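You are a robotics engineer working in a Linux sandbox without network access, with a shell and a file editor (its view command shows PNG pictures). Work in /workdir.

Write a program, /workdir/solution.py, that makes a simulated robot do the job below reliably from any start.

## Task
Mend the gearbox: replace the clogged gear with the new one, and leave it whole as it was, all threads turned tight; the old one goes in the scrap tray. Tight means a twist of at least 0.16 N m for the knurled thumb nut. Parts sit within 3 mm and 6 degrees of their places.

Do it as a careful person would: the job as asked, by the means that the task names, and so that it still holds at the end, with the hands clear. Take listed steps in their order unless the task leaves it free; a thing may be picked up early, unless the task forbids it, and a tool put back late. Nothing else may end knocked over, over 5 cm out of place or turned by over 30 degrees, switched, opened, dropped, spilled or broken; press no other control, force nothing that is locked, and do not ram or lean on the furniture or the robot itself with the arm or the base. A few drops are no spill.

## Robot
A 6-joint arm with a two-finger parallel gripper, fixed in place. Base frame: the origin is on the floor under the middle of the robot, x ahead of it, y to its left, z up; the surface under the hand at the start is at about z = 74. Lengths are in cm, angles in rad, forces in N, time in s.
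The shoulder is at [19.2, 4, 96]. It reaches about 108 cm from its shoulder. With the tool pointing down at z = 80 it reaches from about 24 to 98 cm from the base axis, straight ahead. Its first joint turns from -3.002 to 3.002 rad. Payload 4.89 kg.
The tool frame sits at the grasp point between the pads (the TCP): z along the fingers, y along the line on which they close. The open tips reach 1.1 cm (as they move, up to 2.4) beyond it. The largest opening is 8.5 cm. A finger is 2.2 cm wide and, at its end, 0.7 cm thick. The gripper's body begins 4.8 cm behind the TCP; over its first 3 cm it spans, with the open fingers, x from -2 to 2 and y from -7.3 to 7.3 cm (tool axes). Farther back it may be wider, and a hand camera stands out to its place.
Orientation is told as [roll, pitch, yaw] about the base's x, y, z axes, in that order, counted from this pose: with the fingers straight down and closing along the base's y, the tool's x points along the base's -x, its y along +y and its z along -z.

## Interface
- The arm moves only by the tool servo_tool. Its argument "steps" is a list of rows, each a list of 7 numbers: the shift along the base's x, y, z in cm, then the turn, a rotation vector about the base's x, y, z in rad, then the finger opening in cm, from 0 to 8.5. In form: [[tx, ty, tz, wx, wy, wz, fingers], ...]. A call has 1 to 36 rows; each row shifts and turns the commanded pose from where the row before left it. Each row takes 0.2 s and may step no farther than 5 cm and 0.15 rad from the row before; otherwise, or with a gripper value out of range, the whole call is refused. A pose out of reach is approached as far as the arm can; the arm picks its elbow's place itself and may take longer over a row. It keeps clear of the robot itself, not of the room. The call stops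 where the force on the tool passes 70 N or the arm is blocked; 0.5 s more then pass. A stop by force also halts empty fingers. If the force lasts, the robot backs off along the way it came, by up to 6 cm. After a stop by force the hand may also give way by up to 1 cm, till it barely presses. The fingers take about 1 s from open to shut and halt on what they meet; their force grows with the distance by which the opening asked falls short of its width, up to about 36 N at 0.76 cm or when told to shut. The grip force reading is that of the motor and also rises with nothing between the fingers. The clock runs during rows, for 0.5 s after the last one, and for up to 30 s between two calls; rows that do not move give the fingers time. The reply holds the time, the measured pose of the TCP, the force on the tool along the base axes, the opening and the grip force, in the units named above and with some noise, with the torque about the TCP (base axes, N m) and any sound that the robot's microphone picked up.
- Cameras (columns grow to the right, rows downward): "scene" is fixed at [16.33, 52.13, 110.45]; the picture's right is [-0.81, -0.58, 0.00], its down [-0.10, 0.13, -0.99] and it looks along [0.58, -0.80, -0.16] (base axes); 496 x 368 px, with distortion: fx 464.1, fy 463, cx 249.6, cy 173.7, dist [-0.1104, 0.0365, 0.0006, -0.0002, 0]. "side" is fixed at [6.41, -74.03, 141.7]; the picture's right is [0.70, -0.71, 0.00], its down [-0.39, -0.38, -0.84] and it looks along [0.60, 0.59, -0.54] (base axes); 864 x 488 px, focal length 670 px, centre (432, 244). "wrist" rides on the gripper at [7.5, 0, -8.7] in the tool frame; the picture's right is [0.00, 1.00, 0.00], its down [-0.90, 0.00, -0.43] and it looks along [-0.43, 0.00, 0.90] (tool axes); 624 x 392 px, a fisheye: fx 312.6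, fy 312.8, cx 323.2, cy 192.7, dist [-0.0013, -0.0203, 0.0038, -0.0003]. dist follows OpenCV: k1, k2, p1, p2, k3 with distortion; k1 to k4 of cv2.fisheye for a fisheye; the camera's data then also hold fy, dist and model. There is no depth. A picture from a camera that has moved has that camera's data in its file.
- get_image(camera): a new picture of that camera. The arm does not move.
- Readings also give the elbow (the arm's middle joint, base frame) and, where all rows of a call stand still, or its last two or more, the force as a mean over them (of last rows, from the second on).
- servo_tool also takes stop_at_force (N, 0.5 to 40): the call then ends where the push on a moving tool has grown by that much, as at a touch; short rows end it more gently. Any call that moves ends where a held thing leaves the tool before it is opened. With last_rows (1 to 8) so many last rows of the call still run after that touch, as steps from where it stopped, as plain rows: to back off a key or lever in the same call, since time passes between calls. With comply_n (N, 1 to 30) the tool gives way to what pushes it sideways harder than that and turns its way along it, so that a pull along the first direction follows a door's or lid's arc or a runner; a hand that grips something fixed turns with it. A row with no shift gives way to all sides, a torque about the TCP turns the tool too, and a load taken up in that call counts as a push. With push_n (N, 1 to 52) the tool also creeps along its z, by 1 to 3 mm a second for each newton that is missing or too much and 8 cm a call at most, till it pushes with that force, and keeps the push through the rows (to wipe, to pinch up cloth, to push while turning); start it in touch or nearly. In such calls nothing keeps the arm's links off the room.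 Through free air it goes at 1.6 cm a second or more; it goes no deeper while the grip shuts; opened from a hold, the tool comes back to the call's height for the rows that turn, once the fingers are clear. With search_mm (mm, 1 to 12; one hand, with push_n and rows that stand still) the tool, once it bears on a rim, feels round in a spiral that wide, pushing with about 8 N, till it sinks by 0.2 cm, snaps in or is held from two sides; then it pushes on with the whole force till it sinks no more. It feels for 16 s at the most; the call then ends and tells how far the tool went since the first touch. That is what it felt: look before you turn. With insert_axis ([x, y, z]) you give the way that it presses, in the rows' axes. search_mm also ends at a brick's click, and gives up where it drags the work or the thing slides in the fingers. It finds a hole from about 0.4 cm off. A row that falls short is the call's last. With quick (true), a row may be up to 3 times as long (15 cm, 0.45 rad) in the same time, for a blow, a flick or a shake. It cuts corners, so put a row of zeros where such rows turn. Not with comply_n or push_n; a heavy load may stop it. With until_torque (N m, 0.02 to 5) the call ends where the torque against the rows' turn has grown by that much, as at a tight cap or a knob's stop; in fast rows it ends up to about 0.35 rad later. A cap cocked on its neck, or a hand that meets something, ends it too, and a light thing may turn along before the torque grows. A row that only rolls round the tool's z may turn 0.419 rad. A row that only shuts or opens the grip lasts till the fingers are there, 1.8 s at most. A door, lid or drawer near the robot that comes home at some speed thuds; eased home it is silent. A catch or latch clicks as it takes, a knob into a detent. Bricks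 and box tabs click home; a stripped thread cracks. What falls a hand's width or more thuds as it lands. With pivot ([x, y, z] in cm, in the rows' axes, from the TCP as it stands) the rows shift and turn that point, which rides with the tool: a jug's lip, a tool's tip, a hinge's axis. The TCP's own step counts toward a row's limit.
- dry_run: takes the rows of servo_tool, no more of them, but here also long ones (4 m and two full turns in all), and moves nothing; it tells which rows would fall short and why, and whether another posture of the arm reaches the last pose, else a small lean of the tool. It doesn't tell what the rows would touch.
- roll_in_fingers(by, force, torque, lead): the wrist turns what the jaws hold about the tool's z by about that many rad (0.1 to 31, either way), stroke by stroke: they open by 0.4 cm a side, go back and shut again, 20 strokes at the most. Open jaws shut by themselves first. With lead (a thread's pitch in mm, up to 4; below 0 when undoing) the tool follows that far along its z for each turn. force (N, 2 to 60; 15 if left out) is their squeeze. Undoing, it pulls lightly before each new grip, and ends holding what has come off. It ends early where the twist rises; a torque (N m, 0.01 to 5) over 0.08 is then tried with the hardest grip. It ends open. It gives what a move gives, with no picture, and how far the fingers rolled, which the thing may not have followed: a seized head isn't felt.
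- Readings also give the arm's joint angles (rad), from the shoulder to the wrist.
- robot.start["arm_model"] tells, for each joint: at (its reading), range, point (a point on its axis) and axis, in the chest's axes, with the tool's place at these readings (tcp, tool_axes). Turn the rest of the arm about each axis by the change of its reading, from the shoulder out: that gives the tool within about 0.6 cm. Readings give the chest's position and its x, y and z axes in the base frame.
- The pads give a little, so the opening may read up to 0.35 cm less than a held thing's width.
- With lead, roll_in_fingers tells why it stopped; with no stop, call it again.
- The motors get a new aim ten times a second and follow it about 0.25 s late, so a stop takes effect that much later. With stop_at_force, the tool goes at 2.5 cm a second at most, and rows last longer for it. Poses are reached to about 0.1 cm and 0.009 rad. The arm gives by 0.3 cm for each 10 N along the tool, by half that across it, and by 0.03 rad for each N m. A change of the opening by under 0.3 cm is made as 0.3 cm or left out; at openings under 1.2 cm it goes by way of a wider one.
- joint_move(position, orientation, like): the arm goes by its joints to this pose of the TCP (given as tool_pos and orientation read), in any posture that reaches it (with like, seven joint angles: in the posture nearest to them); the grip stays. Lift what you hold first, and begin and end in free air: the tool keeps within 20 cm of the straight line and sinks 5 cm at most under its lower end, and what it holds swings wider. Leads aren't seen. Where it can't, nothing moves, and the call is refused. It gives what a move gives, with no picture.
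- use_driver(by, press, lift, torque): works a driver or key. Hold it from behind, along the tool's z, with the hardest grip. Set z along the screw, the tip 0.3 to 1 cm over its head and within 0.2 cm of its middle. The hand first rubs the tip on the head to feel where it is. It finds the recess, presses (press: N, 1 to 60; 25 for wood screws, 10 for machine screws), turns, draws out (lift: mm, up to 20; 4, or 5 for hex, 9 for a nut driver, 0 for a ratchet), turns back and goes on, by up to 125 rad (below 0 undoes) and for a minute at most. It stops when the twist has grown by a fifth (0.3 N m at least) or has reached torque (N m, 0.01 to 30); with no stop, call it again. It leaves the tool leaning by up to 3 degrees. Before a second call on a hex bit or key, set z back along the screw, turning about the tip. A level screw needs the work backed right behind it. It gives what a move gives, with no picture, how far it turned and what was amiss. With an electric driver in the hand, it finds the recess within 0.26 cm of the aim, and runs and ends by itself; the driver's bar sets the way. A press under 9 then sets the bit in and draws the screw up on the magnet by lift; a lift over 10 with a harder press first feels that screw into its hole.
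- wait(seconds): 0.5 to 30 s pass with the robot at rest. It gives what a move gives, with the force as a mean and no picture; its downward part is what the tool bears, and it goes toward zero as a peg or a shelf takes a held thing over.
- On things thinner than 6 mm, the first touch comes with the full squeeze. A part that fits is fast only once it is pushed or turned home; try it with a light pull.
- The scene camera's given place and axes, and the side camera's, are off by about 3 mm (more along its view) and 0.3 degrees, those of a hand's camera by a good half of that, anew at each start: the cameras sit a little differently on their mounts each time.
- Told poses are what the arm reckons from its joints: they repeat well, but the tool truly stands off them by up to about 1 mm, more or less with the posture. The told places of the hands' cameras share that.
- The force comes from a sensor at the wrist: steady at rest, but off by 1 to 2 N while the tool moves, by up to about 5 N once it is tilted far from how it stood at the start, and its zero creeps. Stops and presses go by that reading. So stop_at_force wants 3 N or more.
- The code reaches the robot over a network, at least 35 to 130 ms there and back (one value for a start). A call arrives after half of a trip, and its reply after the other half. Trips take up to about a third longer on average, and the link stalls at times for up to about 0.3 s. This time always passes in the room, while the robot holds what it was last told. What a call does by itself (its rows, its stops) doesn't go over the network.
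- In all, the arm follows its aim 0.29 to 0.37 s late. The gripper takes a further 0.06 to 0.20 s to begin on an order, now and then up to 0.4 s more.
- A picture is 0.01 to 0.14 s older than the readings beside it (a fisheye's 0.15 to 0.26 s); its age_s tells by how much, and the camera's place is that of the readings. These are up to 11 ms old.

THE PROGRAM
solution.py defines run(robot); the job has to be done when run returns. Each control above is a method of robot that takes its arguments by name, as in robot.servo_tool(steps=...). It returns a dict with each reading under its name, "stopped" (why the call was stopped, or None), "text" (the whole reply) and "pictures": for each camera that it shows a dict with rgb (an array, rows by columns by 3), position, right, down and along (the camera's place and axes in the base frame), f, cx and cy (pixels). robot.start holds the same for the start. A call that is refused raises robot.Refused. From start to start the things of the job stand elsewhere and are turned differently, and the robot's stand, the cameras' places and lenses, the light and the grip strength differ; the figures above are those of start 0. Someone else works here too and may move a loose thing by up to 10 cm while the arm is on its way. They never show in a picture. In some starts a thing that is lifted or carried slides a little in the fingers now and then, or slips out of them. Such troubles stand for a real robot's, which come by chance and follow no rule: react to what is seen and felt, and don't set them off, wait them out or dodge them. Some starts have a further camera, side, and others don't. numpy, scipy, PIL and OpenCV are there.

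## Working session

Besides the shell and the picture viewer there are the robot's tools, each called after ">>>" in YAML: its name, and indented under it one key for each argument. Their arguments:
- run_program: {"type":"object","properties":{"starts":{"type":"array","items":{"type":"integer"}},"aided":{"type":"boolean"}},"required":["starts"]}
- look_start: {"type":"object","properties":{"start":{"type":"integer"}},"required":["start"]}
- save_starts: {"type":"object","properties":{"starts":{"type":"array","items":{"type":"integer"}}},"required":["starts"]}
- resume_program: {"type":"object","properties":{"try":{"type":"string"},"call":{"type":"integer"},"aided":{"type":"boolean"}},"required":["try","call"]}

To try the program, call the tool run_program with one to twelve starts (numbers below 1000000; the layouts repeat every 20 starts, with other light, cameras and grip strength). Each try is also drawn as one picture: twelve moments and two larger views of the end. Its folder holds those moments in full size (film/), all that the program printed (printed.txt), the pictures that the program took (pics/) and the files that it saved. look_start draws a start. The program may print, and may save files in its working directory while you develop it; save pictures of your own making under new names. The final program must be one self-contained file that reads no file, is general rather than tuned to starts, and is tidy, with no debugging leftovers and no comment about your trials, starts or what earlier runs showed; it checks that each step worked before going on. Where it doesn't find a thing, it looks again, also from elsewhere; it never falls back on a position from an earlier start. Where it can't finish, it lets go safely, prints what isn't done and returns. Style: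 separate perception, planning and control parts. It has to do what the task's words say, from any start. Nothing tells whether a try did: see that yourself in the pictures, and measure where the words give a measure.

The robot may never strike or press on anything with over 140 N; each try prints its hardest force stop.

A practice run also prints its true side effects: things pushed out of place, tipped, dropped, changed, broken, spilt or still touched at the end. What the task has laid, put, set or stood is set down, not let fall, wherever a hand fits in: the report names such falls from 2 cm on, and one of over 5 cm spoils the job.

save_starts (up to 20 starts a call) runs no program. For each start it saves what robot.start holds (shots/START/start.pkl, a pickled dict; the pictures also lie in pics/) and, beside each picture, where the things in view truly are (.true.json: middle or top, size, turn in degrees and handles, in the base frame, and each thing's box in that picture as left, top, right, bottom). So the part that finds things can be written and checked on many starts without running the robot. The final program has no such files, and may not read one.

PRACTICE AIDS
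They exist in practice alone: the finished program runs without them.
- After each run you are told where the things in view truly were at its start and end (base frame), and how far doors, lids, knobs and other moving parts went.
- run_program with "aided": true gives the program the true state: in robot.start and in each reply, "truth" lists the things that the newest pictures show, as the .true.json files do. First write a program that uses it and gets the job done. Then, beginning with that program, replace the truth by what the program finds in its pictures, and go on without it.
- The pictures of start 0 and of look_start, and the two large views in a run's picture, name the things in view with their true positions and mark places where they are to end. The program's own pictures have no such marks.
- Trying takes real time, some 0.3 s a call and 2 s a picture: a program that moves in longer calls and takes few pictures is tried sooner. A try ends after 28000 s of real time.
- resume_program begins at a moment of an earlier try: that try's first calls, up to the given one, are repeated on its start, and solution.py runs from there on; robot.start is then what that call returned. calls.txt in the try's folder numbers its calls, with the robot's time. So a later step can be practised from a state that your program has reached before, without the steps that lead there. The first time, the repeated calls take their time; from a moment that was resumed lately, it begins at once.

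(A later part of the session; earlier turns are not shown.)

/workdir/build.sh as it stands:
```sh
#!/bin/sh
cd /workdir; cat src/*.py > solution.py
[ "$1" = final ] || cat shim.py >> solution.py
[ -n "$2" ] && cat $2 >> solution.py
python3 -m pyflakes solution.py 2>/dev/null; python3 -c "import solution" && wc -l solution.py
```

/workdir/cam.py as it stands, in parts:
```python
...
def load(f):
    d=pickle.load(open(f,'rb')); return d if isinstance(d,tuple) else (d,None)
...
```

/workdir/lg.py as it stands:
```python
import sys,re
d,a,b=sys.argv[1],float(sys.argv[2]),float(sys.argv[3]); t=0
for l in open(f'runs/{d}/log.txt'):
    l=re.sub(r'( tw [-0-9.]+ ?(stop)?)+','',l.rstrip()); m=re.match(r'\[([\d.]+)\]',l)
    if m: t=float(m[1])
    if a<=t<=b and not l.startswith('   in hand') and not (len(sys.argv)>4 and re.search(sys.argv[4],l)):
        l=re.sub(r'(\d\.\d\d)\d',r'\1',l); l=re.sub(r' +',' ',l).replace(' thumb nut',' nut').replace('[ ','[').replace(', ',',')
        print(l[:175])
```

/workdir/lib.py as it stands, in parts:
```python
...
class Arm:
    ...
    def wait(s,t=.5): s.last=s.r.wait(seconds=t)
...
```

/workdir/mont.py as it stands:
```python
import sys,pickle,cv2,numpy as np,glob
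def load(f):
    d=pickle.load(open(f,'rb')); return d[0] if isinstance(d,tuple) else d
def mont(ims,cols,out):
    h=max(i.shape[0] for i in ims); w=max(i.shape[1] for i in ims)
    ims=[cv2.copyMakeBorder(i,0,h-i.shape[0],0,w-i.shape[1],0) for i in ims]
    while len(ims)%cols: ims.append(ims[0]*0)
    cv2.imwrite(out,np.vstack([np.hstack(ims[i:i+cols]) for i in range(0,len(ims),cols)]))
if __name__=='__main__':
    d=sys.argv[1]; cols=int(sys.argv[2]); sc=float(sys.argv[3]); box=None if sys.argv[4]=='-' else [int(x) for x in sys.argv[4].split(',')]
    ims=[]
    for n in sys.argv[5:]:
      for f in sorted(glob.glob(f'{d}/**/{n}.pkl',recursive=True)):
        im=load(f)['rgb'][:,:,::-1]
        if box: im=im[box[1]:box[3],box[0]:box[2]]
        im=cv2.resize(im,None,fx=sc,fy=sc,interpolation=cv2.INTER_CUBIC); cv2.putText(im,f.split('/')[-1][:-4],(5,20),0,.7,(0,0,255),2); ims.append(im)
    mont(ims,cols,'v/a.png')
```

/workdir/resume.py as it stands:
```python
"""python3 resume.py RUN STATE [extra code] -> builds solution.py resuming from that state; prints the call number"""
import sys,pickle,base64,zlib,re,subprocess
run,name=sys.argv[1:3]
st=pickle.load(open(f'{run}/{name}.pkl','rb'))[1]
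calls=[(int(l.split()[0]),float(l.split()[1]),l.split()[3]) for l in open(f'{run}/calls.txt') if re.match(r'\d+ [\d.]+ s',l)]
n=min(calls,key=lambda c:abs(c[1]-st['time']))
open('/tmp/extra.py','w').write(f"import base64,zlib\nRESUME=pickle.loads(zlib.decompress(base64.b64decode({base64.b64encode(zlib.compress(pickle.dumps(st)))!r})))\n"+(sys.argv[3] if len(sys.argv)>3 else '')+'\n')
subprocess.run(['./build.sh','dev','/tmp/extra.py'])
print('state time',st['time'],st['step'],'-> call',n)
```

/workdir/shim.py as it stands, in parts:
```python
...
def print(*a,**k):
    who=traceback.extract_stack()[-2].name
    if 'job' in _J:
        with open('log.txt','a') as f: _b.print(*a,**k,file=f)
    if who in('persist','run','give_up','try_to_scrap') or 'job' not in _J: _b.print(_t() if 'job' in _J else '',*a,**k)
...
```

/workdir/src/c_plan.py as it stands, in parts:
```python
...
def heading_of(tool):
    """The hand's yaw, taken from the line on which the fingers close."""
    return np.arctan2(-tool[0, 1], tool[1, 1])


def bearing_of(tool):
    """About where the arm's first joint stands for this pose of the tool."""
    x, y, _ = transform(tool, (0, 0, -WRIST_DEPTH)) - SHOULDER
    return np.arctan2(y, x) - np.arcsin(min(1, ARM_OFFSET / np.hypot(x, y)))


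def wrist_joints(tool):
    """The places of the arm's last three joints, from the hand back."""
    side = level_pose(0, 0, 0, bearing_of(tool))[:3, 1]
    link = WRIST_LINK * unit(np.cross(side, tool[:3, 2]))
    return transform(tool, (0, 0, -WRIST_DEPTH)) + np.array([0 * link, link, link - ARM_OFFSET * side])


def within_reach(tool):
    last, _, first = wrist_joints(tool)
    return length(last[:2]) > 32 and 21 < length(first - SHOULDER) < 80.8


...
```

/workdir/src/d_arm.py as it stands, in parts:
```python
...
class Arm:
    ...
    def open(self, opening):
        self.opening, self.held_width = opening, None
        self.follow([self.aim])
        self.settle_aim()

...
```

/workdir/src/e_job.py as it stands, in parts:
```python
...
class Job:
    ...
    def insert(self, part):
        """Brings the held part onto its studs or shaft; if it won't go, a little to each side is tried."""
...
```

```bash
cd /workdir && python3 lg.py 039_start83 520 800 | cut -c1-180 | grep -v on_seat | head -16; python3 resume.py runs/038_start86 s10 "MAX_STEPS=1"
```

```text
[528.4] == s01 take off the gear cover
 p1 leads gear cover: [[50.5,-4.3,75.0]] [([50.2,-4.4,75.6],-127.0,25)]
 p4 anyhow 3 views at [49.11 -3.96 77.37]: [50.23 -4.38 75.53 ] yaw 2.51 tilt 0.45 e 0.95 c 0.99 cpu 12
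 p4 anyhow 3 views at [48.52 -5.49 75.20]: [48.45 -5.30 75.20] yaw -0.13 tilt 0.00 e 0.63 c 0.94 cpu 5
[554.6] located gear cover [50.23 -4.38 75.53 ] yaw 2.50 tilt 0.45 [([50.2,-4.4,75.6],-127.0,25)]
 p5 confirm: d [0.04 -0.00 -0. ] w [-0. -0. -0.00] e 0.98 c 0.99
[580.1] located gear cover [50.27 -4.38 75.53 ] yaw 2.50 tilt 0.45 [([50.2,-4.4,75.6],-127.0,25)]
[592.7] grip 5.4 42.3 miss [-0.08 0.01 0.04]
[594.0] free grasp gear cover w 5.4 lean 0.45 heading -0.63 -> tilt 0.0 lean 0.0
[609.1] touch(3.5) at [30.37,-33.6,77.26] left 2.08 [0.1,-0.2,1.4]
 p6 leads gear cover: [[30.5,-33.7,75.0]] [([30.4,-33.6,75.1],-38.0,0)]
 p9 anyhow 3 views at [30.42 -33.74 75.03 ]: [30.43 -33.53 75.03] yaw -2.24 tilt 0.00 e 0.88 c 0.99 cpu 8
[640.7] located gear cover [30.43 -33.53 75.03] yaw -2.23 tilt 0.00 [([30.4,-33.6,75.1],-38.0,0)]
[660.3] grip 5.4 42.2 miss [0.02 -0.04 0.05]
[673.3] touch(3.5) at [42.5,-47.54,77.43] left 2.05 [0.6,-0.3,0.2]
 p10 confirm: d [-0.00 -0.02 -0. ] w [0. 0.00 0.00] e 0.97 c 0.98
2043 solution.py
state time 428.1 take off the filament guide -> call (207, 428.1, 'servo_tool')
```

>>> resume_program:
  try: "038_start86"
  call: 207
  aided: true

```text
start 86: the program ran to its end; ended at 606 s after 60 calls; force stops 0; side effects: none; picture: runs/040_start86/film.png
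truly, at the start (base frame, cm): new gear middle [55.5, -0.1, 74.7], turned 24.0 degrees; filament guide middle [58.0, -10.7, 80.7], turned -90.0 degrees; large reduction gear middle [58.0, -10.0, 82.4], turned -90.0 degrees; gear cover middle [58.0, -10.0, 82.6], turned -90.0 degrees; bracket fan middle [58.0, -10.0, 84.4], turned -90.0 degrees; knurled thumb nut middle [53.8, -10.0, 85.2], turned -90.0 degrees; knurled thumb nut middle [62.2, -10.0, 85.2], turned -90.0 degrees; clogged gear middle [58.0, -10.0, 80.5], turned -90.0 degrees; scrap tray top [64.0, -40.0, 74.4], turned -90.0 degrees
truly, at the end (base frame, cm): new gear middle [55.5, -0.1, 74.7], turned 24.0 degrees; filament guide middle [43.6, 16.0, 74.9], turned -90.0 degrees; large reduction gear middle [55.0, 10.5, 74.9], turned -92.0 degrees; gear cover middle [40.1, -21.0, 75.1], turned -90.0 degrees; bracket fan middle [44.0, 3.5, 74.7], turned -90.0 degrees; knurled thumb nut middle [42.9, -10.0, 75.2], turned -102.0 degrees; knurled thumb nut middle [52.1, -22.2, 75.2], turned -95.0 degrees; clogged gear middle [58.0, -10.0, 80.5], turned -90.0 degrees; scrap tray top [64.0, -40.0, 74.4], turned -90.0 degrees
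[605.7] The gearbox is mended.
```

```bash
cd /workdir && python3 lg.py 040_start86 420 800 | cut -c1-180 | grep -v -e on_seat -e leads -e confirm | head -20
```

```text
[428.1] == s01 take off the filament guide
 p4 anyhow 3 views at [50.86 -25.18 77.02]: [52.03 -24.93 76.15] yaw -0.21 tilt 2.33 e 0.93 c 0.91 cpu 20
 p4 anyhow 3 views at [51.51 -23.53 75.21]: [52.11 -22.18 75.21] yaw 0.31 tilt 0.00 e 0.89 c 0.98 cpu 5
[454.2] located filament guide [52.03 -24.93 76.15] yaw -0.21 tilt 2.33 [([52.2,-24.9,76.1],78.0,134)]
[488.7] located filament guide [52.08 -24.92 76.15] yaw -0.21 tilt 2.33 [([52.2,-24.9,76.1],78.0,134)]
[501.9] grip 1.76 31.3 miss [0.07 0.02 0.00]
[503.2] free grasp filament guide w 1.73 lean 0.79 heading -0.21 -> tilt 0.8 lean 0.81
[519.6] touch(3.5) at [47.62,-40.84,77.5] left 2.01 [-0.5,2.8,0.1]
 p9 anyhow 3 views at [44.41 -41.69 74.84]: [44.64 -42.19 74.84] yaw 1.12 tilt 0.00 e 0.94 c 0.97 cpu 14
[553.5] located filament guide [44.64 -42.19 74.84] yaw 1.12 tilt 0.00 [([44.7,-42.1,74.9],-26.0,0)]
[578.2] grip 2.8 32.1 miss [0.00 0.02 -0.03]
[594.7] touch(3.5) at [46.09,16.72,76.96] left 1.98 [-0.4,-0.2,-0.7]
[602.3] located filament guide [43.52 15.98 74.84] yaw 0.00 tilt 0.00 [([43.6,16.0,74.9],-90.0,0)]
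The gearbox is mended.
```

```bash
cd /workdir && rm -rf /tmp/src_040; cp -r src /tmp/src_040; echo "INJECT=dict(p={'nut':.15,'bracket':.25,'cover':.25,'large gear':.3,'guide':.25,'clogged gear':.15,'new gear':.2},each=1,tilted=.4,seed=5)" > /tmp/extra.py; ./build.sh dev /tmp/extra.py
```

```text
2041 solution.py
```

>>> run_program:
  starts: [92,93,94,95,96,97,98,99,120,121,122,123]
  aided: true

```text
start 92: the program ran to its end; ended at 1470 s after 667 calls; force stops 0; side effects: none; picture: runs/041_start92/film.png
truly, at the start (base frame, cm): new gear middle [74.3, -33.8, 74.7], turned -27.0 degrees; filament guide middle [68.0, -25.7, 80.7], turned -90.0 degrees; large reduction gear middle [68.0, -25.0, 82.4], turned -90.0 degrees; gear cover middle [68.0, -25.0, 82.6], turned -90.0 degrees; bracket fan middle [68.0, -25.0, 84.4], turned -90.0 degrees; knurled thumb nut middle [63.8, -25.0, 85.2], turned -90.0 degrees; knurled thumb nut middle [72.2, -25.0, 85.2], turned -90.0 degrees; scrap tray top [74.0, -55.0, 74.4], turned -90.0 degrees
truly, at the end (base frame, cm): filament guide middle [68.0, -25.7, 80.7], turned -90.0 degrees; large reduction gear middle [68.0, -25.0, 82.4], turned -92.0 degrees; gear cover middle [68.0, -25.0, 82.6], turned -90.0 degrees; bracket fan middle [68.0, -25.0, 84.4], turned -90.0 degrees; knurled thumb nut middle [63.8, -25.0, 85.2], turned -1.0 degrees; knurled thumb nut middle [72.2, -25.0, 85.2], turned -2.0 degrees; clogged gear middle [73.9, -55.0, 75.1], turned -148.0 degrees; scrap tray top [74.0, -55.0, 74.4], turned -90.0 degrees; scrap tray middle [74.0, -55.0, 75.5], turned -90.0 degrees
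[295.6] take off the fan bracket: injected
[356.1] take off the gear cover: injected
[600.4] take off the large gear: injected
[603.6] take off the large gear: it lies on its seat
[655.5] take off the filament guide: injected
[838.8] scrap the clogged gear: it slipped out of the fingers
[900.4] fit the new gear: injected
[1470.3] The gearbox is mended.

start 93: the program ran to its end; ended at 1499 s after 686 calls; force stops 0; side effects: none; picture: runs/041_start93/film.png
truly, at the start (base frame, cm): new gear middle [75.2, -14.2, 74.7], turned -58.0 degrees; filament guide middle [68.0, -5.7, 80.7], turned -90.0 degrees; large reduction gear middle [68.0, -5.0, 82.4], turned -90.0 degrees; gear cover middle [68.0, -5.0, 82.6], turned -90.0 degrees; bracket fan middle [68.0, -5.0, 84.4], turned -90.0 degrees; knurled thumb nut middle [63.8, -5.0, 85.2], turned -90.0 degrees; knurled thumb nut middle [72.2, -5.0, 85.2], turned -90.0 degrees; scrap tray top [74.0, -35.0, 74.4], turned -90.0 degrees
truly, at the end (base frame, cm): new gear middle [68.0, -5.0, 80.5], turned 64.0 degrees; filament guide middle [68.0, -5.8, 80.7], turned -90.0 degrees; large reduction gear middle [68.0, -5.0, 82.4], turned -90.0 degrees; gear cover middle [68.0, -5.0, 82.6], turned -90.0 degrees; bracket fan middle [68.1, -5.0, 84.4], turned -90.0 degrees; knurled thumb nut middle [63.8, -5.0, 85.2], turned 8.0 degrees; knurled thumb nut middle [72.2, -5.0, 85.2], turned -125.0 degrees; clogged gear middle [74.0, -35.0, 75.1], turned -150.0 degrees; scrap tray top [74.0, -35.0, 74.4], turned -90.0 degrees; scrap tray middle [74.0, -35.0, 75.5], turned -90.0 degrees
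[455.0] fit the new gear: injected
[585.2] fit the large gear: injected
[716.2] fit the fan bracket: injected
[912.6] fit the fan bracket: it slipped out of the fingers
[1004.4] fit the first thumb nut: injected
[1355.7] fit the second thumb nut: injected
[1498.6] The gearbox is mended.

start 94: the program ran to its end; ended at 1361 s after 635 calls; force stops 0; side effects: none; picture: runs/041_start94/film.png
truly, at the start (base frame, cm): new gear middle [73.9, -28.2, 74.7], turned 74.0 degrees; filament guide middle [68.0, -15.7, 80.7], turned -90.0 degrees; large reduction gear middle [68.0, -15.0, 82.4], turned -90.0 degrees; gear cover middle [68.0, -15.0, 82.6], turned -90.0 degrees; bracket fan middle [68.0, -15.0, 84.4], turned -90.0 degrees; knurled thumb nut middle [63.8, -15.0, 85.2], turned -90.0 degrees; knurled thumb nut middle [72.2, -15.0, 85.2], turned -90.0 degrees; scrap tray top [74.0, -45.0, 74.4], turned -90.0 degrees
truly, at the end (base frame, cm): new gear middle [68.0, -15.0, 80.5], turned 143.0 degrees; filament guide middle [68.0, -15.8, 80.7], turned -90.0 degrees; large reduction gear middle [68.0, -15.0, 82.4], turned -91.0 degrees; gear cover middle [68.0, -15.0, 82.6], turned -90.0 degrees; bracket fan middle [67.9, -15.0, 84.4], turned -90.0 degrees; knurled thumb nut middle [63.8, -15.0, 85.2], turned 65.0 degrees; knurled thumb nut middle [72.2, -15.0, 85.2], turned 168.0 degrees; clogged gear middle [74.0, -45.2, 75.1], turned -149.0 degrees; scrap tray top [74.0, -45.2, 74.4], turned -89.0 degrees; scrap tray middle [74.0, -45.2, 75.5], turned -89.0 degrees
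[268.4] take off the first thumb nut: injected
[494.2] take off the fan bracket: injected
[497.3] take off the fan bracket: it lies on its seat
[510.2] take off the fan bracket: the gear cover came up with it
[560.2] take off the gear cover: injected
[652.2] take off the filament guide: injected
[751.2] fit the new gear: injected
[1071.8] fit the second thumb nut: injected
[1361.5] The gearbox is mended.

start 95: the program ran to its end; ended at 1459 s after 657 calls; force stops 0; side effects: ex clogged was dropped, not set down; picture: runs/041_start95/film.png
truly, at the start (base frame, cm): new gear middle [53.5, -18.3, 74.7], turned 106.0 degrees; filament guide middle [63.0, -10.7, 80.7], turned -90.0 degrees; large reduction gear middle [63.0, -10.0, 82.4], turned -90.0 degrees; gear cover middle [63.0, -10.0, 82.6], turned -90.0 degrees; bracket fan middle [63.0, -10.0, 84.4], turned -90.0 degrees; knurled thumb nut middle [58.8, -10.0, 85.2], turned -90.0 degrees; knurled thumb nut middle [67.2, -10.0, 85.2], turned -90.0 degrees; scrap tray top [69.0, -40.0, 74.4], turned -90.0 degrees
truly, at the end (base frame, cm): new gear middle [63.0, -10.0, 80.5], turned 154.0 degrees; filament guide middle [63.0, -10.8, 80.7], turned -89.0 degrees; large reduction gear middle [63.0, -10.0, 82.4], turned -91.0 degrees; gear cover middle [63.0, -10.0, 82.6], turned -90.0 degrees; bracket fan middle [63.0, -10.0, 84.4], turned -90.0 degrees; knurled thumb nut middle [58.8, -10.0, 85.2], turned 144.0 degrees; knurled thumb nut middle [67.2, -10.0, 85.2], turned 8.0 degrees; clogged gear middle [65.5, -44.2, 75.3], turned -136.0 degrees; scrap tray top [67.1, -39.9, 74.4], turned -80.0 degrees; scrap tray middle [67.1, -39.9, 75.5], turned -80.0 degrees
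[154.4] take off the second thumb nut: injected
[623.6] take off the large gear: injected
[674.7] take off the filament guide: the clogged gear came up with it
[697.0] take off the filament guide: injected
[898.9] scrap the clogged gear: injected
[959.6] fit the new gear: injected
[1176.6] fit the first thumb nut: injected
[1459.2] The gearbox is mended.

start 96: the program ran to its end; ended at 1023 s after 482 calls; force stops 0; side effects: none; picture: runs/041_start96/film.png
truly, at the start (base frame, cm): new gear middle [50.4, -9.3, 74.7], turned 155.0 degrees; filament guide middle [63.0, -10.7, 80.7], turned -90.0 degrees; large reduction gear middle [63.0, -10.0, 82.4], turned -90.0 degrees; gear cover middle [63.0, -10.0, 82.6], turned -90.0 degrees; bracket fan middle [63.0, -10.0, 84.4], turned -90.0 degrees; knurled thumb nut middle [58.8, -10.0, 85.2], turned -90.0 degrees; knurled thumb nut middle [67.2, -10.0, 85.2], turned -90.0 degrees; scrap tray top [69.0, -40.0, 74.4], turned -90.0 degrees
truly, at the end (base frame, cm): new gear middle [63.0, -10.0, 80.5], turned -143.0 degrees; filament guide middle [63.0, -10.7, 80.7], turned -90.0 degrees; large reduction gear middle [63.0, -10.0, 82.4], turned -90.0 degrees; gear cover middle [62.9, -10.0, 82.6], turned -90.0 degrees; bracket fan middle [63.0, -10.0, 84.4], turned -90.0 degrees; knurled thumb nut middle [58.8, -10.0, 85.2], turned 9.0 degrees; knurled thumb nut middle [67.2, -10.0, 85.2], turned 4.0 degrees; clogged gear middle [69.0, -40.0, 75.1], turned -126.0 degrees; scrap tray top [69.0, -40.0, 74.4], turned -90.0 degrees; scrap tray middle [69.0, -40.0, 75.5], turned -90.0 degrees; leaflet middle [95.8, -18.8, 87.3], turned -96.0 degrees
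[399.0] take off the filament guide: injected
[461.1] scrap the clogged gear: it slipped out of the fingers
[517.9] scrap the clogged gear: injected
[879.7] fit the second thumb nut: injected
[1023.4] The gearbox is mended.

start 97: the program ran to its end; ended at 869 s after 417 calls; force stops 0; side effects: none; picture: runs/041_start97/film.png
truly, at the start (base frame, cm): new gear middle [68.6, -26.6, 74.7], turned 35.0 degrees; filament guide middle [73.0, -15.7, 80.7], turned -90.0 degrees; large reduction gear middle [73.0, -15.0, 82.4], turned -90.0 degrees; gear cover middle [73.0, -15.0, 82.6], turned -90.0 degrees; bracket fan middle [73.0, -15.0, 84.4], turned -90.0 degrees; knurled thumb nut middle [68.8, -15.0, 85.2], turned -90.0 degrees; knurled thumb nut middle [77.2, -15.0, 85.2], turned -90.0 degrees; scrap tray top [79.0, -45.0, 74.4], turned -90.0 degrees
truly, at the end (base frame, cm): new gear middle [73.0, -14.9, 80.5], turned 97.0 degrees; filament guide middle [73.1, -15.7, 80.7], turned -89.0 degrees; large reduction gear middle [73.0, -14.9, 82.4], turned -90.0 degrees; gear cover middle [73.0, -15.0, 82.6], turned -90.0 degrees; bracket fan middle [73.0, -14.9, 84.4], turned -90.0 degrees; knurled thumb nut middle [68.8, -14.9, 85.2], turned -1.0 degrees; knurled thumb nut middle [77.2, -14.9, 85.2], turned 3.0 degrees; clogged gear middle [79.0, -44.9, 75.1], turned -150.0 degrees; scrap tray top [79.0, -45.0, 74.4], turned -90.0 degrees; scrap tray middle [79.0, -45.0, 75.5], turned -90.0 degrees; leaflet middle [105.9, -20.6, 87.3], turned -98.0 degrees
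[367.8] take off the large gear: injected
[869.0] The gearbox is mended.

start 98: the program ran to its end; ended at 1290 s after 582 calls; force stops 0; side effects: none; picture: runs/041_start98/film.png
truly, at the start (base frame, cm): new gear middle [46.9, -11.6, 74.7], turned 15.0 degrees; filament guide middle [63.0, -10.7, 80.7], turned -90.0 degrees; large reduction gear middle [63.0, -10.0, 82.4], turned -90.0 degrees; gear cover middle [63.0, -10.0, 82.6], turned -90.0 degrees; bracket fan middle [63.0, -10.0, 84.4], turned -90.0 degrees; knurled thumb nut middle [58.8, -10.0, 85.2], turned -90.0 degrees; knurled thumb nut middle [67.2, -10.0, 85.2], turned -90.0 degrees; clogged gear middle [63.0, -10.0, 80.5], turned -90.0 degrees; scrap tray top [69.0, -40.0, 74.4], turned -90.0 degrees; scrap tray middle [69.0, -40.0, 75.5], turned -90.0 degrees
truly, at the end (base frame, cm): new gear middle [63.0, -10.0, 80.5], turned 60.0 degrees; filament guide middle [63.0, -10.7, 80.7], turned -90.0 degrees; large reduction gear middle [63.0, -10.0, 82.4], turned -124.0 degrees; gear cover middle [63.0, -10.0, 82.6], turned -90.0 degrees; bracket fan middle [63.0, -10.0, 84.4], turned -90.0 degrees; knurled thumb nut middle [58.8, -10.0, 85.2], turned 136.0 degrees; knurled thumb nut middle [67.2, -10.0, 85.2], turned -153.0 degrees; clogged gear middle [69.0, -39.9, 75.1], turned -150.0 degrees; scrap tray top [69.0, -40.0, 74.4], turned -90.0 degrees; scrap tray middle [69.0, -40.0, 75.5], turned -90.0 degrees; leaflet middle [91.5, -14.0, 87.3], turned -89.0 degrees
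[334.7] take off the gear cover: injected
[429.4] take off the filament guide: injected
[591.3] fit the new gear: injected
[594.4] fit the new gear: it lies on its seat
[667.7] fit the large gear: injected
[1047.7] fit the second thumb nut: injected
[1290.4] The gearbox is mended.

start 99: the program ran to its end; ended at 1497 s after 703 calls; force stops 0; side effects: none; picture: runs/041_start99/film.png
truly, at the start (base frame, cm): new gear middle [52.2, -17.1, 74.7], turned -123.0 degrees; filament guide middle [63.0, -10.7, 80.7], turned -90.0 degrees; large reduction gear middle [63.0, -10.0, 82.4], turned -90.0 degrees; gear cover middle [63.0, -10.0, 82.6], turned -90.0 degrees; bracket fan middle [63.0, -10.0, 84.4], turned -90.0 degrees; knurled thumb nut middle [58.8, -10.0, 85.2], turned -90.0 degrees; knurled thumb nut middle [67.2, -10.0, 85.2], turned -90.0 degrees; scrap tray top [69.0, -40.0, 74.4], turned -90.0 degrees
truly, at the end (base frame, cm): new gear middle [63.0, -9.9, 80.5], turned -16.0 degrees; filament guide middle [63.1, -10.7, 80.7], turned -90.0 degrees; large reduction gear middle [63.0, -9.9, 82.4], turned -90.0 degrees; gear cover middle [63.1, -9.9, 82.6], turned -90.0 degrees; bracket fan middle [63.0, -9.9, 84.4], turned -90.0 degrees; knurled thumb nut middle [58.8, -9.9, 85.2], turned -9.0 degrees; knurled thumb nut middle [67.2, -10.0, 85.2], turned 58.0 degrees; clogged gear middle [67.4, -37.4, 75.1], turned -150.0 degrees; scrap tray top [69.0, -39.9, 74.4], turned -90.0 degrees; scrap tray middle [69.0, -39.9, 75.5], turned -90.0 degrees
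[373.0] take off the filament guide: injected
[580.2] fit the new gear: injected
[774.9] fit the large gear: injected
[777.5] fit the large gear: it lies on its seat
[806.8] fit the gear cover: injected
[975.1] fit the fan bracket: injected
[1120.8] fit the first thumb nut: injected
[1496.8] The gearbox is mended.

start 120: the program ran to its end; ended at 1377 s after 634 calls; force stops 0; side effects: none; picture: runs/041_start120/film.png
truly, at the start (base frame, cm): new gear middle [63.8, -30.5, 74.7], turned 106.0 degrees; filament guide middle [63.0, -15.7, 80.7], turned -90.0 degrees; large reduction gear middle [63.0, -15.0, 82.4], turned -90.0 degrees; gear cover middle [63.0, -15.0, 82.6], turned -90.0 degrees; bracket fan middle [63.0, -15.0, 84.4], turned -90.0 degrees; knurled thumb nut middle [58.8, -15.0, 85.2], turned -90.0 degrees; knurled thumb nut middle [67.2, -15.0, 85.2], turned -90.0 degrees; scrap tray top [69.0, -45.0, 74.4], turned -90.0 degrees
truly, at the end (base frame, cm): new gear middle [63.0, -14.9, 80.5], turned 149.0 degrees; filament guide middle [62.9, -15.7, 80.7], turned -90.0 degrees; large reduction gear middle [63.0, -15.0, 82.4], turned -125.0 degrees; gear cover middle [63.0, -14.9, 82.6], turned -90.0 degrees; bracket fan middle [63.0, -14.9, 84.4], turned -90.0 degrees; knurled thumb nut middle [58.8, -15.0, 85.2], turned -93.0 degrees; knurled thumb nut middle [67.2, -15.0, 85.2], turned -148.0 degrees; clogged gear middle [68.7, -41.9, 75.1], turned -151.0 degrees; scrap tray top [69.0, -45.0, 74.4], turned -90.0 degrees; scrap tray middle [69.0, -45.0, 75.5], turned -90.0 degrees; leaflet middle [91.9, -11.0, 87.3], turned -99.0 degrees
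[261.6] take off the first thumb nut: injected
[544.2] take off the large gear: injected
[604.2] take off the filament guide: injected
[821.7] fit the gear cover: injected
[909.9] fit the fan bracket: injected
[1095.7] fit the second thumb nut: injected
[1377.2] The gearbox is mended.

start 121: the program ran to its end; ended at 1702 s after 769 calls; force stops 0; side effects: none; picture: runs/041_start121/film.png
truly, at the start (base frame, cm): new gear middle [66.8, -17.1, 74.7], turned -135.0 degrees; filament guide middle [58.0, -10.7, 80.7], turned -90.0 degrees; large reduction gear middle [58.0, -10.0, 82.4], turned -90.0 degrees; gear cover middle [58.0, -10.0, 82.6], turned -90.0 degrees; bracket fan middle [58.0, -10.0, 84.4], turned -90.0 degrees; knurled thumb nut middle [53.8, -10.0, 85.2], turned -90.0 degrees; knurled thumb nut middle [62.2, -10.0, 85.2], turned -90.0 degrees; scrap tray top [64.0, -40.0, 74.4], turned -90.0 degrees; scrap tray middle [64.0, -40.0, 75.5], turned -90.0 degrees
truly, at the end (base frame, cm): filament guide middle [58.0, -10.7, 80.7], turned -90.0 degrees; large reduction gear middle [58.0, -9.9, 82.4], turned -91.0 degrees; gear cover middle [58.1, -10.0, 82.6], turned -90.0 degrees; bracket fan middle [58.1, -10.0, 84.4], turned -90.0 degrees; knurled thumb nut middle [53.8, -9.9, 85.2], turned -1.0 degrees; knurled thumb nut middle [62.2, -9.9, 85.2], turned -54.0 degrees; clogged gear middle [64.0, -39.9, 75.1], turned -146.0 degrees; scrap tray top [64.0, -39.9, 74.4], turned -90.0 degrees; scrap tray middle [64.0, -39.9, 75.5], turned -90.0 degrees; leaflet middle [81.6, -6.4, 87.3], turned -86.0 degrees
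[309.0] take off the first thumb nut: injected
[461.8] take off the filament guide: injected
[538.2] scrap the clogged gear: injected
[547.6] scrap the clogged gear: it lies on its seat
[634.3] fit the filament guide: it slipped out of the fingers
[982.2] fit the filament guide: it didn't go on
[1017.8] fit the filament guide: it has shifted in the fingers
[1092.4] fit the large gear: injected
[1178.5] fit the gear cover: injected
[1420.9] fit the fan bracket: injected
[1702.4] The gearbox is mended.

start 122: the program ran to its end; ended at 1919 s after 874 calls; force stops 1, the hardest at 70 N; side effects: none; picture: runs/041_start122/film.png
truly, at the start (base frame, cm): new gear middle [79.8, -3.4, 74.7], turned 88.0 degrees; filament guide middle [63.0, -10.7, 80.7], turned -90.0 degrees; large reduction gear middle [63.0, -10.0, 82.4], turned -90.0 degrees; gear cover middle [63.0, -10.0, 82.6], turned -90.0 degrees; bracket fan middle [63.0, -10.0, 84.4], turned -90.0 degrees; knurled thumb nut middle [58.8, -10.0, 85.2], turned -90.0 degrees; knurled thumb nut middle [67.2, -10.0, 85.2], turned -90.0 degrees; clogged gear middle [63.0, -10.0, 80.5], turned -90.0 degrees; scrap tray top [69.0, -40.0, 74.4], turned -90.0 degrees
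truly, at the end (base frame, cm): new gear middle [63.0, -9.9, 80.5], turned 149.0 degrees; filament guide middle [63.1, -10.7, 80.7], turned -91.0 degrees; large reduction gear middle [63.0, -9.9, 82.4], turned -88.0 degrees; gear cover middle [63.0, -9.9, 82.6], turned -90.0 degrees; bracket fan middle [62.9, -9.9, 84.4], turned -90.0 degrees; knurled thumb nut middle [58.8, -9.9, 85.2], turned 133.0 degrees; knurled thumb nut middle [67.2, -10.0, 85.2], turned 139.0 degrees; clogged gear middle [69.0, -39.9, 75.1], turned -150.0 degrees; scrap tray top [69.0, -40.0, 74.4], turned -90.0 degrees; scrap tray middle [69.0, -40.0, 75.5], turned -90.0 degrees; leaflet middle [93.9, -16.4, 87.3], turned -94.0 degrees
[148.7] take off the second thumb nut: injected
[453.8] take off the first thumb nut: injected
[703.3] take off the first thumb nut: it slipped out of the fingers
[895.3] take off the first thumb nut: it slipped out of the fingers
[955.2] take off the first thumb nut: it slipped out of the fingers
[1176.1] take off the fan bracket: injected
[1374.5] take off the large gear: injected
[1429.3] take off the filament guide: injected
[1432.0] take off the filament guide: it lies on its seat
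[1614.4] fit the gear cover: it slipped out of the fingers
[1919.4] The gearbox is mended.

start 123: the program ran to its end; ended at 697 s after 315 calls; force stops 0; side effects: ex gear is still touched; picture: runs/041_start123/film.png
truly, at the start (base frame, cm): new gear middle [62.0, -40.8, 74.7], turned -75.0 degrees; filament guide middle [53.0, -20.7, 80.7], turned -90.0 degrees; large reduction gear middle [53.0, -20.0, 82.4], turned -90.0 degrees; gear cover middle [53.0, -20.0, 82.6], turned -90.0 degrees; bracket fan middle [53.0, -20.0, 84.4], turned -90.0 degrees; knurled thumb nut middle [48.8, -20.0, 85.2], turned -90.0 degrees; knurled thumb nut middle [57.2, -20.0, 85.2], turned -90.0 degrees; scrap tray top [59.0, -50.0, 74.4], turned -90.0 degrees
truly, at the end (base frame, cm): new gear middle [62.0, -40.8, 74.7], turned -75.0 degrees; filament guide middle [53.0, -20.7, 80.7], turned -90.0 degrees; large reduction gear middle [41.3, -55.3, 92.2], turned 147.0 degrees; gear cover middle [43.5, -32.2, 75.1], turned -64.0 degrees; bracket fan middle [50.0, 5.0, 74.7], turned -90.0 degrees; knurled thumb nut middle [41.0, -29.0, 75.2], turned -81.0 degrees; knurled thumb nut middle [47.6, -6.0, 75.2], turned -93.0 degrees; scrap tray top [59.0, -50.0, 74.4], turned -90.0 degrees; scrap tray middle [59.0, -50.0, 75.5], turned -90.0 degrees
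[150.6] take off the second thumb nut: injected
[315.9] take off the fan bracket: injected
[551.2] take off the gear cover: injected
[615.9] take off the large gear: injected
[690.4] take off the large gear: the arm fell short of its goal
[691.3] take off the large gear: the arm fell short of its goal
[692.3] take off the large gear: the arm fell short of its goal
[693.2] take off the large gear: the arm fell short of its goal
[694.2] take off the large gear: the arm fell short of its goal
[695.1] take off the large gear: the arm fell short of its goal
[696.1] take off the large gear: the arm fell short of its goal
[697.0] The hand couldn't be cleared: the arm fell short of its goal.
[697.0] Stopped: no success in 8 attempts. Not done: take off the large gear, take off the filament guide, scrap the clogged gear, fit the new gear, fit the filament guide, fit the large gear, fit the gear cover, fit the fan bracket, fit the first thumb nut, fit the second thumb nut, see that the clogged gear is in the tray.
```

```bash
cd /workdir && python3 lg.py 041_start123 615 692 | cut -c1-200 | grep -v -e on_seat  | head -14; tail -12 runs/041_start123/calls.txt | head -5; echo ---; python3 lg.py 041_start122 440 1150 | cut -c1-170 | grep -v -e on_seat -e leads -e confirm -e anyhow -e spot -e located| head -50
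```

```text
[615.9] DROP large gear at [46.65,-40.16,91.57] None of: [4.01,-1.92] chest position: [-0.01,0.01,95.99] chest axes: [[1.0,0.0,0.0],[0.0,1.0,0.0],[0.0,0.0,1.0]]
[617.0] == s10 take off the large gear
 p32 leads large gear: [[53.3,-33.4,74.9],[69.9,-29.3,74.9],[73.1,8.7,74.9]] [([53.0,-33.5,74.9],-117.0,180)]
 p35 anyhow 3 views at [53.07 -33.45 74.88]: [53.05 -33.51 74.88] yaw -1.33 tilt 3.14 e 0.96 c 0.91 cpu 4
[643.0] located large gear [53.05 -33.51 74.88] yaw -1.33 tilt 3.14 [([53.0,-33.5,74.9],-117.0,180)]
 p36 confirm: d [0.05 0.02 -0. ] w [-0. 0. 0.] e 0.89 c 0.92
[654.9] located large gear [53.09 -33.49 74.88] yaw -1.33 tilt 3.14 [([53.0,-33.5,74.9],-117.0,180)]
[674.8] grip 5.08 38.0 miss [0.00 0.05 0.02]
[676.0] free grasp large gear w 5.05 lean 0.79 heading 3.11 -> tilt 1.23 lean 1.13
take off the large gear: the arm fell short of its goal
[690.4] == s11 take off the large gear
take off the large gear: the arm fell short of its goal
[691.3] == s12 take off the large gear
take off the large gear: the arm fell short of its goal
304 676.0 s servo_tool
305 678.8 s servo_tool
306 686.7 s servo_tool
307 689.3 s servo_tool
308 690.4 s servo_tool
---
[443.4] pull True 88.83 [0.3,0.0,-0.3]
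take off the first nut: injected
[453.8] DROP first nut at [63.55,-12.95,91.58] None of: [5.58,-0.34] chest position: [0.02,-0.01,96.02] chest axes: [[1.0,0.0,0.0],[0.0,1.0,0.0],[0.0,0.0,1.0]]
[454.8] == s05 take off the first nut
[631.2] grip 1.29 41.5 miss [0.01 -0.04 -0.02]
[632.4] free grasp first nut w 1.2 lean 1.05 heading -2.27 -> tilt 1.57 lean 0.52
[650.6] touch(3.5) at [49.68,-30.05,76.82] left 1.96 [0.0,0.4,0.3]
[700.4] grip 2.3 41.3 miss [0.03 0.01 -0.00]
[701.6] free grasp first nut w 2.35 lean 0.79 heading 1.17 -> tilt 0.0 lean 0.79
take off the first nut: it slipped out of the fingers
[703.3] DROP first nut at [51.07,-26.56,89.8] stopped in row 6: the held thing left the tool; the commanded pose is now the measured one ,1.0,0.0],[0.0,0.0,1.0]] stopped 
[705.4] == s06 take off the first nut
[762.4] grip 1.29 41.6 miss [0.01 -0.04 -0.05]
[763.6] free grasp first nut w 1.2 lean 1.05 heading -0.83 -> tilt 1.57 lean 0.52
[779.0] touch(3.5) at [49.69,-29.99,76.83] left 1.95 [-0.2,0.7,0.9]
[828.6] grip 2.38 41.3 miss [0.02 -0.02 0.02]
[829.9] free grasp first nut w 2.35 lean 0.79 heading 1.15 -> tilt 0.0 lean 0.79
[843.1] touch(3.5) at [59.42,10.63,76.8] left 2.04 [-0.6,1.4,1.4]
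[892.5] grip 2.3 41.9 miss [0.01 0.01 0.05 ]
take off the first nut: it slipped out of the fingers
[895.3] DROP first nut at [59.92,12.01,89.66] stopped in row 5: the held thing left the tool; the commanded pose is now the measured one ,1.0,0.0],[0.0,0.0,1.0]] stopped 
[896.8] == s07 take off the first nut
[946.5] grip 1.29 41.8 miss [-0. -0.02 0.01]
[947.8] free grasp first nut w 1.2 lean 1.05 heading 0.08 -> tilt 1.57 lean 0.52
take off the first nut: it slipped out of the fingers
[955.2] DROP first nut at [50.67,6.95,92.04] stopped in row 24: the held thing left the tool; the commanded pose is now the measured one [0.0,0.0,1.0]] heard: thud stoppe
[957.2] == s08 take off the first nut
[1009.5] grip 1.29 41.5 miss [0.04 -0.04 -0.01]
[1010.7] free grasp first nut w 1.2 lean 1.05 heading -0.18 -> tilt 1.57 lean 0.52
[1025.4] touch(3.5) at [49.65,-30.01,76.89] left 2.03 [0.0,0.8,0.6]
[1074.9] grip 2.3 41.5 miss [0.00 0. 0.00]
[1076.2] free grasp first nut w 2.35 lean 0.79 heading 1.16 -> tilt 0.0 lean 0.79
[1089.6] touch(3.5) at [59.39,10.59,76.77] left 2.01 [0.0,1.6,1.4]
[1139.2] grip 2.38 42.1 miss [-0.03 -0.01 0.04 ]
```

```bash
cd /workdir && python3 lg.py 041_start95 690 930 | cut -c1-190 | grep -v -e on_seat -e leads -e confirm -e spot | head -24; echo; python3 lg.py 036_start72 555 620 | cut -c1-190 | grep -e DROP -e located -e touch; echo;  python3 lg.py 038_start82 620 680 | cut -c1-190 | grep -e DROP -e located -e touch
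```

```text
[697.0] DROP filament guide at [65.44,-10.09,91.64] None of: [3.31,-2.61] chest position: [0.01,-0.0,95.99] chest axes: [[1.0,0.0,0.0],[0.0,1.0,0.0],[0.0,0.0,1.0]]
[698.2] == s11 take off the filament guide
 p40 anyhow 3 views at [62.32 -25.32 74.92]: [62.09 -24.67 74.92] yaw 0.79 tilt 3.14 e 0.97 c 0.92 cpu 15
[729.5] located filament guide [62.09 -24.67 74.92] yaw 0.78 tilt 3.14 [([62.1,-24.5,74.9],135.0,180)]
[752.3] located filament guide [62.11 -24.64 74.92] yaw 0.78 tilt 3.14 [([62.1,-24.5,74.9],135.0,180)]
[765.1] grip 2.8 43.4 miss [0.02 0.00 0.04]
[766.4] free grasp filament guide w 2.8 lean 0.79 heading 0.79 -> tilt 1.05 lean 1.31
[781.9] touch(3.5) at [46.53,9.7,80.91] left 1.98 [-0.7,-0.1,0.4]
 p45 anyhow 3 views at [44.68 8.38 74.92]: [44.17 8.60 74.92] yaw -1.68 tilt 0.00 e 0.96 c 0.98 cpu 17
[818.8] located filament guide [44.17 8.60 74.92] yaw -1.67 tilt 0.00 [([44.1,8.5,74.9],174.0,0)]
[847.0] grip 2.8 44.3 miss [0.01 0.02 0.01]
[861.6] touch(3.5) at [59.52,20.77,77.09] left 2.03 [0.0,-0.2,1.0]
[869.0] located filament guide [57.02 20.02 74.92] yaw -0.00 tilt 0.00 [([57.1,20.0,74.9],-90.0,0)]
[869.0] == s12 scrap the clogged gear
[883.2] grip 1.75 43.6 miss [0.04 -0.04 0.05 ]
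scrap the clogged gear: injected
[898.9] DROP clogged gear at [69.05,-39.96,92.09] None z of: [3.84,-2.09] chest position: [0.01,-0.0,95.99] chest axes: [[1.0,0.0,0.0],[0.0,1.0,0.0],[0.0,0.0,1.0]]
[900.3] == s13 scrap the clogged gear
[905.6] located scrap tray [67.09 -39.93 75.53] yaw 0.17 tilt 0.00 [([67.1,-39.9,74.4],-80.0,None),([67.1,-39.9,75.5],-80.0,0)]
 p53 anyhow 3 views at [65.78 -44.30 75.06]: [65.53 -44.26 75.37] yaw -2.38 tilt 1.57 e 0.71 c 0.96 cpu 3

[560.2] DROP clogged gear at [74.05,-55.03,80.64] None of: [3.84,-2.09] chest position: [-0.0,-0.02,96.01] chest axes: [[1.0,0.0,0.0],[0.0,1.0,0.0],[0.0,0.0,1.0]]
[563.4] located scrap tray [74.04 -55.01 75.48] yaw 0.00 tilt 0.00 [([74.0,-55.0,74.4],-90.0,None),([74.0,-55.0,75.5],-90.0,0)]
[589.8] located clogged gear [73.78 -52.04 75.14] yaw -3.08 tilt 0.01 [([73.7,-52.0,75.1],-140.0,0)]
[601.3] located new gear [74.33 -33.83 74.71 ] yaw 0.00 tilt 0.00 [([74.3,-33.7,74.7],-27.0,0)]
[618.9] touch(4) at [68.03,-24.96,85.77] left 3.91 [0.5,1.3,-0.8]

[623.7] located scrap tray [69.00 -40.03 75.50] yaw -0.00 tilt 0.00 [([69.0,-40.0,74.4],-90.0,None),([69.0,-40.0,75.5],-90.0,0)]
[625.6] DROP clogged gear at [68.96,-40.03,80.6] stopped in row 7: the held thing left the tool; the commanded pose is now the measured one ,1.0,0.0],[0.0,0.0,1.0]] stopped in
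[629.0] located scrap tray [68.97 -40.07 75.50] yaw -0.00 tilt 0.00 [([69.0,-40.0,74.4],-90.0,None),([69.0,-40.0,75.5],-90.0,0)]
[653.5] located clogged gear [71.13 -42.37 75.19 ] yaw -1.07 tilt 0.00 [([71.1,-42.3,75.1],-146.0,0)]
[665.5] located new gear [79.86 -3.49 74.73 ] yaw 0.00 tilt 0.00 [([79.8,-3.4,74.7],88.0,0)]
```

```bash
cd /workdir && grep -n -i -e force runs/041_start122/calls.txt runs/041_start122/log.txt runs/041_start122/printed.txt | cut -c1-260 | head -5; python3 lg.py 041_start122 1140 1919 | cut -c1-150 | grep -e touch -e DROP -e pull -e ' tw' -e grasp | head -40; python3 - <<'E'
import pickle,sys
sys.path.insert(0,'/workdir')
from dev import *
for n in ('s11','s12','s15'):
    st=pickle.load(open(f'/workdir/runs/041_start123/{n}.pkl','rb'))[1]; T=st['tool']; print(n,T[:3,3],T[:3,2],T[:3,1],'heading',heading_of(T),'bearing',bearing_of(T),within_reach(T),wrist_joints(T).round(1).tolist())
E
```

```text
[1153.0] touch(3.5) at [59.42,-24.5,77.81] left 2.05 [0.5,0.2,0.5]
[1176.1] DROP fan bracket at [62.95,-9.88,91.53] None of: [3.31,-2.61] chest position: [0.02,-0.01,96.02] chest axes: [[1.0,0.0,0.0],[0.0,1.0,0.0],[0.
[1235.0] free grasp fan bracket w 1.35 lean 0.0 heading 0.2 -> tilt 1.05 lean 0.52
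[1248.8] touch(3.5) at [47.81,-25.34,77.52] left 2.1 [-0.2,-0.1,1.6]
[1313.1] touch(3.5) at [55.01,7.49,76.51] left 2.0 [0.4,0.2,0.7]
[1342.0] touch(3.5) at [60.07,19.5,77.42] left 2.01 [0.3,0.3,0.6]
[1374.5] DROP large gear at [46.08,-1.02,80.77] None of: [3.31,-2.61] chest position: [0.02,-0.01,96.02] chest axes: [[1.0,0.0,0.0],[0.0,1.0,0.0],[0.0
[1429.3] DROP filament guide at [65.38,-9.89,91.68] None of: [3.31,-2.61] chest position: [0.02,-0.01,96.02] chest axes: [[1.0,0.0,0.0],[0.0,1.0,0.0],
[1457.4] touch(3.5) at [51.12,-20.76,76.9] left 1.89 [0.5,0.4,0.6]
[1492.8] touch(3.5) at [69.0,-39.91,77.15] left 2.09 [0.4,0.1,0.7]
[1528.9] touch(4) at [63.04,-9.81,82.25] left 0.39 [0.1,0.2,0.5]
[1566.3] touch(4) at [65.46,-9.93,82.88] left 0.67 [0.2,0.3,0.5]
[1595.2] touch(4) at [63.05,-9.9,84.85] left 0.69 [1.0,0.0,0.0]
[1614.4] DROP gear cover at [59.98,19.52,87.97] stopped in row 5: the held thing left the tool; the commanded pose is now the measured one o far: 1,th
[1678.8] touch(4) at [62.96,-9.91,84.92] left 0.56 [0.1,0.0,0.7]
[1706.3] touch(4) at [62.91,-9.9,86.31] left 0.7 [0.0,0.2,0.5]
[1734.7] touch(4) at [67.24,-9.93,88.22] left 0.66 [0.6,0.5,0.1]
[1741.3] pull False 88.14 [-1.2,0.6,4.2]
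[1833.4] touch(4) at [58.82,-9.91,88.23] left 0.67 [0.2,-0.2,-0.1]
[1840.0] pull False 88.16 [-1.0,1.0,4.5]
s11 [ 42.5  -53.83  92.9 ] [-0.566 -0.692 -0.449] [-0.742  0.664 -0.088] heading 0.8409919530013586 bearing -0.852771945641774 True [[56.2, -37.1, 103.8], [49.9, -29.9, 100.6], [39.9, -38.8, 100.6]]
s12 [ 42.51 -53.82  92.92] [-0.565 -0.693 -0.448] [-0.743  0.663 -0.089] heading 0.8418883369845254 bearing -0.852589057481262 True [[56.2, -37.1, 103.8], [49.9, -29.9, 100.6], [39.9, -38.7, 100.6]]
s15 [ 42.51 -53.82  92.92] [-0.565 -0.693 -0.448] [-0.743  0.663 -0.089] heading 0.8418883369845254 bearing -0.852589057481262 True [[56.2, -37.1, 103.8], [49.9, -29.9, 100.6], [39.9, -38.7, 100.6]]
```

```bash
cd /workdir && grep -n 'so far\|o far' runs/041_start122/log.txt | cut -c1-420; python3 lg.py 041_start122 1570 1680 | cut -c1-190 | grep -v -e leads -e spot | head -16; awk '$2>1596 && $2<1620' runs/041_start122/calls.txt | tr '\n' ';'
```

```text
209:[1614.4] DROP gear cover at [59.98, 19.52, 87.97] stopped in row 5: the held thing left the tool; the commanded pose is now the measured one o far: 1, the hardest at 70 N stopped in row 5: the held thing left the tool; the commanded pose is now the measured one
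[1570.7] == s20 fit the large gear
 p111 confirm: d [0.01 0.01 -0. ] w [-0. 0. 0.] e 0.89 c 0.94
[1576.3] located large gear [46.03 -0.96 74.88] yaw -0.81 tilt 0.00 [([46.0,-1.0,74.9],-89.0,0)]
[1582.2] grip 1.79 42.3 miss [0.02 -0.02 0. ]
 p112 in_fingers: d [-0.02 0.05 -0.00] w [-0. 0.00 0. ] e 0.75 c 0.73
[1595.2] touch(4) at [63.05,-9.9,84.85] left 0.69 [1.0,0.0,0.0]
 p113 on_seat large gear: d [0.00 0.01 0.22] w [0. -0.00 -0. ] e 0.89 c 0.92 [([63.0,-9.9,82.4],-88.0,0)]
[1599.4] == s21 fit the gear cover
 p114 confirm: d [0.01 0.04 -0. ] w [0. 0.00 0.00] e 0.99 c 0.99
[1605.2] located gear cover [60.02 19.50 75.07] yaw -0.00 tilt 0.00 [([60.0,19.5,75.1],-90.0,0)]
[1611.7] grip 5.38 40.3 miss [-0.00 0.03 0.05]
fit the gear cover: it slipped out of the fingers
[1614.4] DROP gear cover at [59.98,19.52,87.97] stopped in row 5: the held thing left the tool; the commanded pose is now the measured one o far: 1,the hardest at 70 N stopped
[1616.2] == s22 fit the gear cover
 p118 anyhow 3 views at [60.07 22.34 75.07 ]: [60.41 22.28 75.07 ] yaw 3.06 tilt 0.00 e 0.99 c 0.99 cpu 8
[1641.7] located gear cover [60.41 22.28 75.07 ] yaw 3.06 tilt 0.00 [([60.4,22.2,75.1],-94.0,0)]
715 1596.5 s servo_tool;716 1598.1 s servo_tool;717 1599.4 s servo_tool;718 1599.4 s get_image;719 1603.2 s servo_tool;720 1605.2 s servo_tool;721 1605.3 s get_image;722 1607.0 s servo_tool;723 1609.7 s servo_tool;724 1611.7 s servo_tool;725 1613.0 s servo_tool;726 1614.4 s servo_tool;727 1616.2 s servo_tool;728 1617.9 s servo_tool;729 1617.9 s get_image;730 1619.5 s servo_tool;
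```

```bash
cd /workdir && cat > solution.py <<'E'
def run(robot):
    r=robot.start; print(r['time'],r['text'][-90:].replace('\n',' | '))
    r=robot.wait(seconds=0.5); print(r['time'],r['text'][-90:].replace('\n',' | '))
E
grep -c . runs/041_start122/calls.txt; grep -v -e 'servo_tool$' -e 'get_image$' runs/041_start122/calls.txt | head
```

```text
874
```

>>> resume_program:
  try: "041_start122"
  call: 725

```text
start 122: the program ran to its end; ended at 1614 s after 1 calls; force stops 1, the hardest at 70 N; side effects: ex cover is still touched; picture: runs/042_start122/film.png
truly, at the start (base frame, cm): new gear middle [79.8, -3.4, 74.7], turned 88.0 degrees; filament guide middle [63.0, -10.7, 80.7], turned -90.0 degrees; large reduction gear middle [63.0, -10.0, 82.4], turned -90.0 degrees; gear cover middle [63.0, -10.0, 82.6], turned -90.0 degrees; bracket fan middle [63.0, -10.0, 84.4], turned -90.0 degrees; knurled thumb nut middle [58.8, -10.0, 85.2], turned -90.0 degrees; knurled thumb nut middle [67.2, -10.0, 85.2], turned -90.0 degrees; clogged gear middle [63.0, -10.0, 80.5], turned -90.0 degrees; scrap tray top [69.0, -40.0, 74.4], turned -90.0 degrees
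truly, at the end (base frame, cm): new gear middle [63.0, -9.9, 80.5], turned 149.0 degrees; filament guide middle [63.1, -10.7, 80.7], turned -91.0 degrees; large reduction gear middle [63.0, -9.9, 82.4], turned -88.0 degrees; gear cover middle [60.0, 19.5, 76.1], turned -90.0 degrees; bracket fan middle [55.0, 7.5, 74.7], turned -90.0 degrees; knurled thumb nut middle [48.0, -10.0, 75.2], turned 36.0 degrees; knurled thumb nut middle [59.5, -24.5, 75.2], turned 37.0 degrees; clogged gear middle [69.0, -39.9, 75.1], turned -150.0 degrees; scrap tray top [69.0, -40.0, 74.4], turned -90.0 degrees
1613.0 : [[1.0, 0.0, 0.0], [0.0, 1.0, 0.0], [0.0, 0.0, 1.0]] | stops so far: 1, the hardest at 70 N
1614.0 : [[1.0, 0.0, 0.0], [0.0, 1.0, 0.0], [0.0, 0.0, 1.0]] | stops so far: 1, the hardest at 70 N
```

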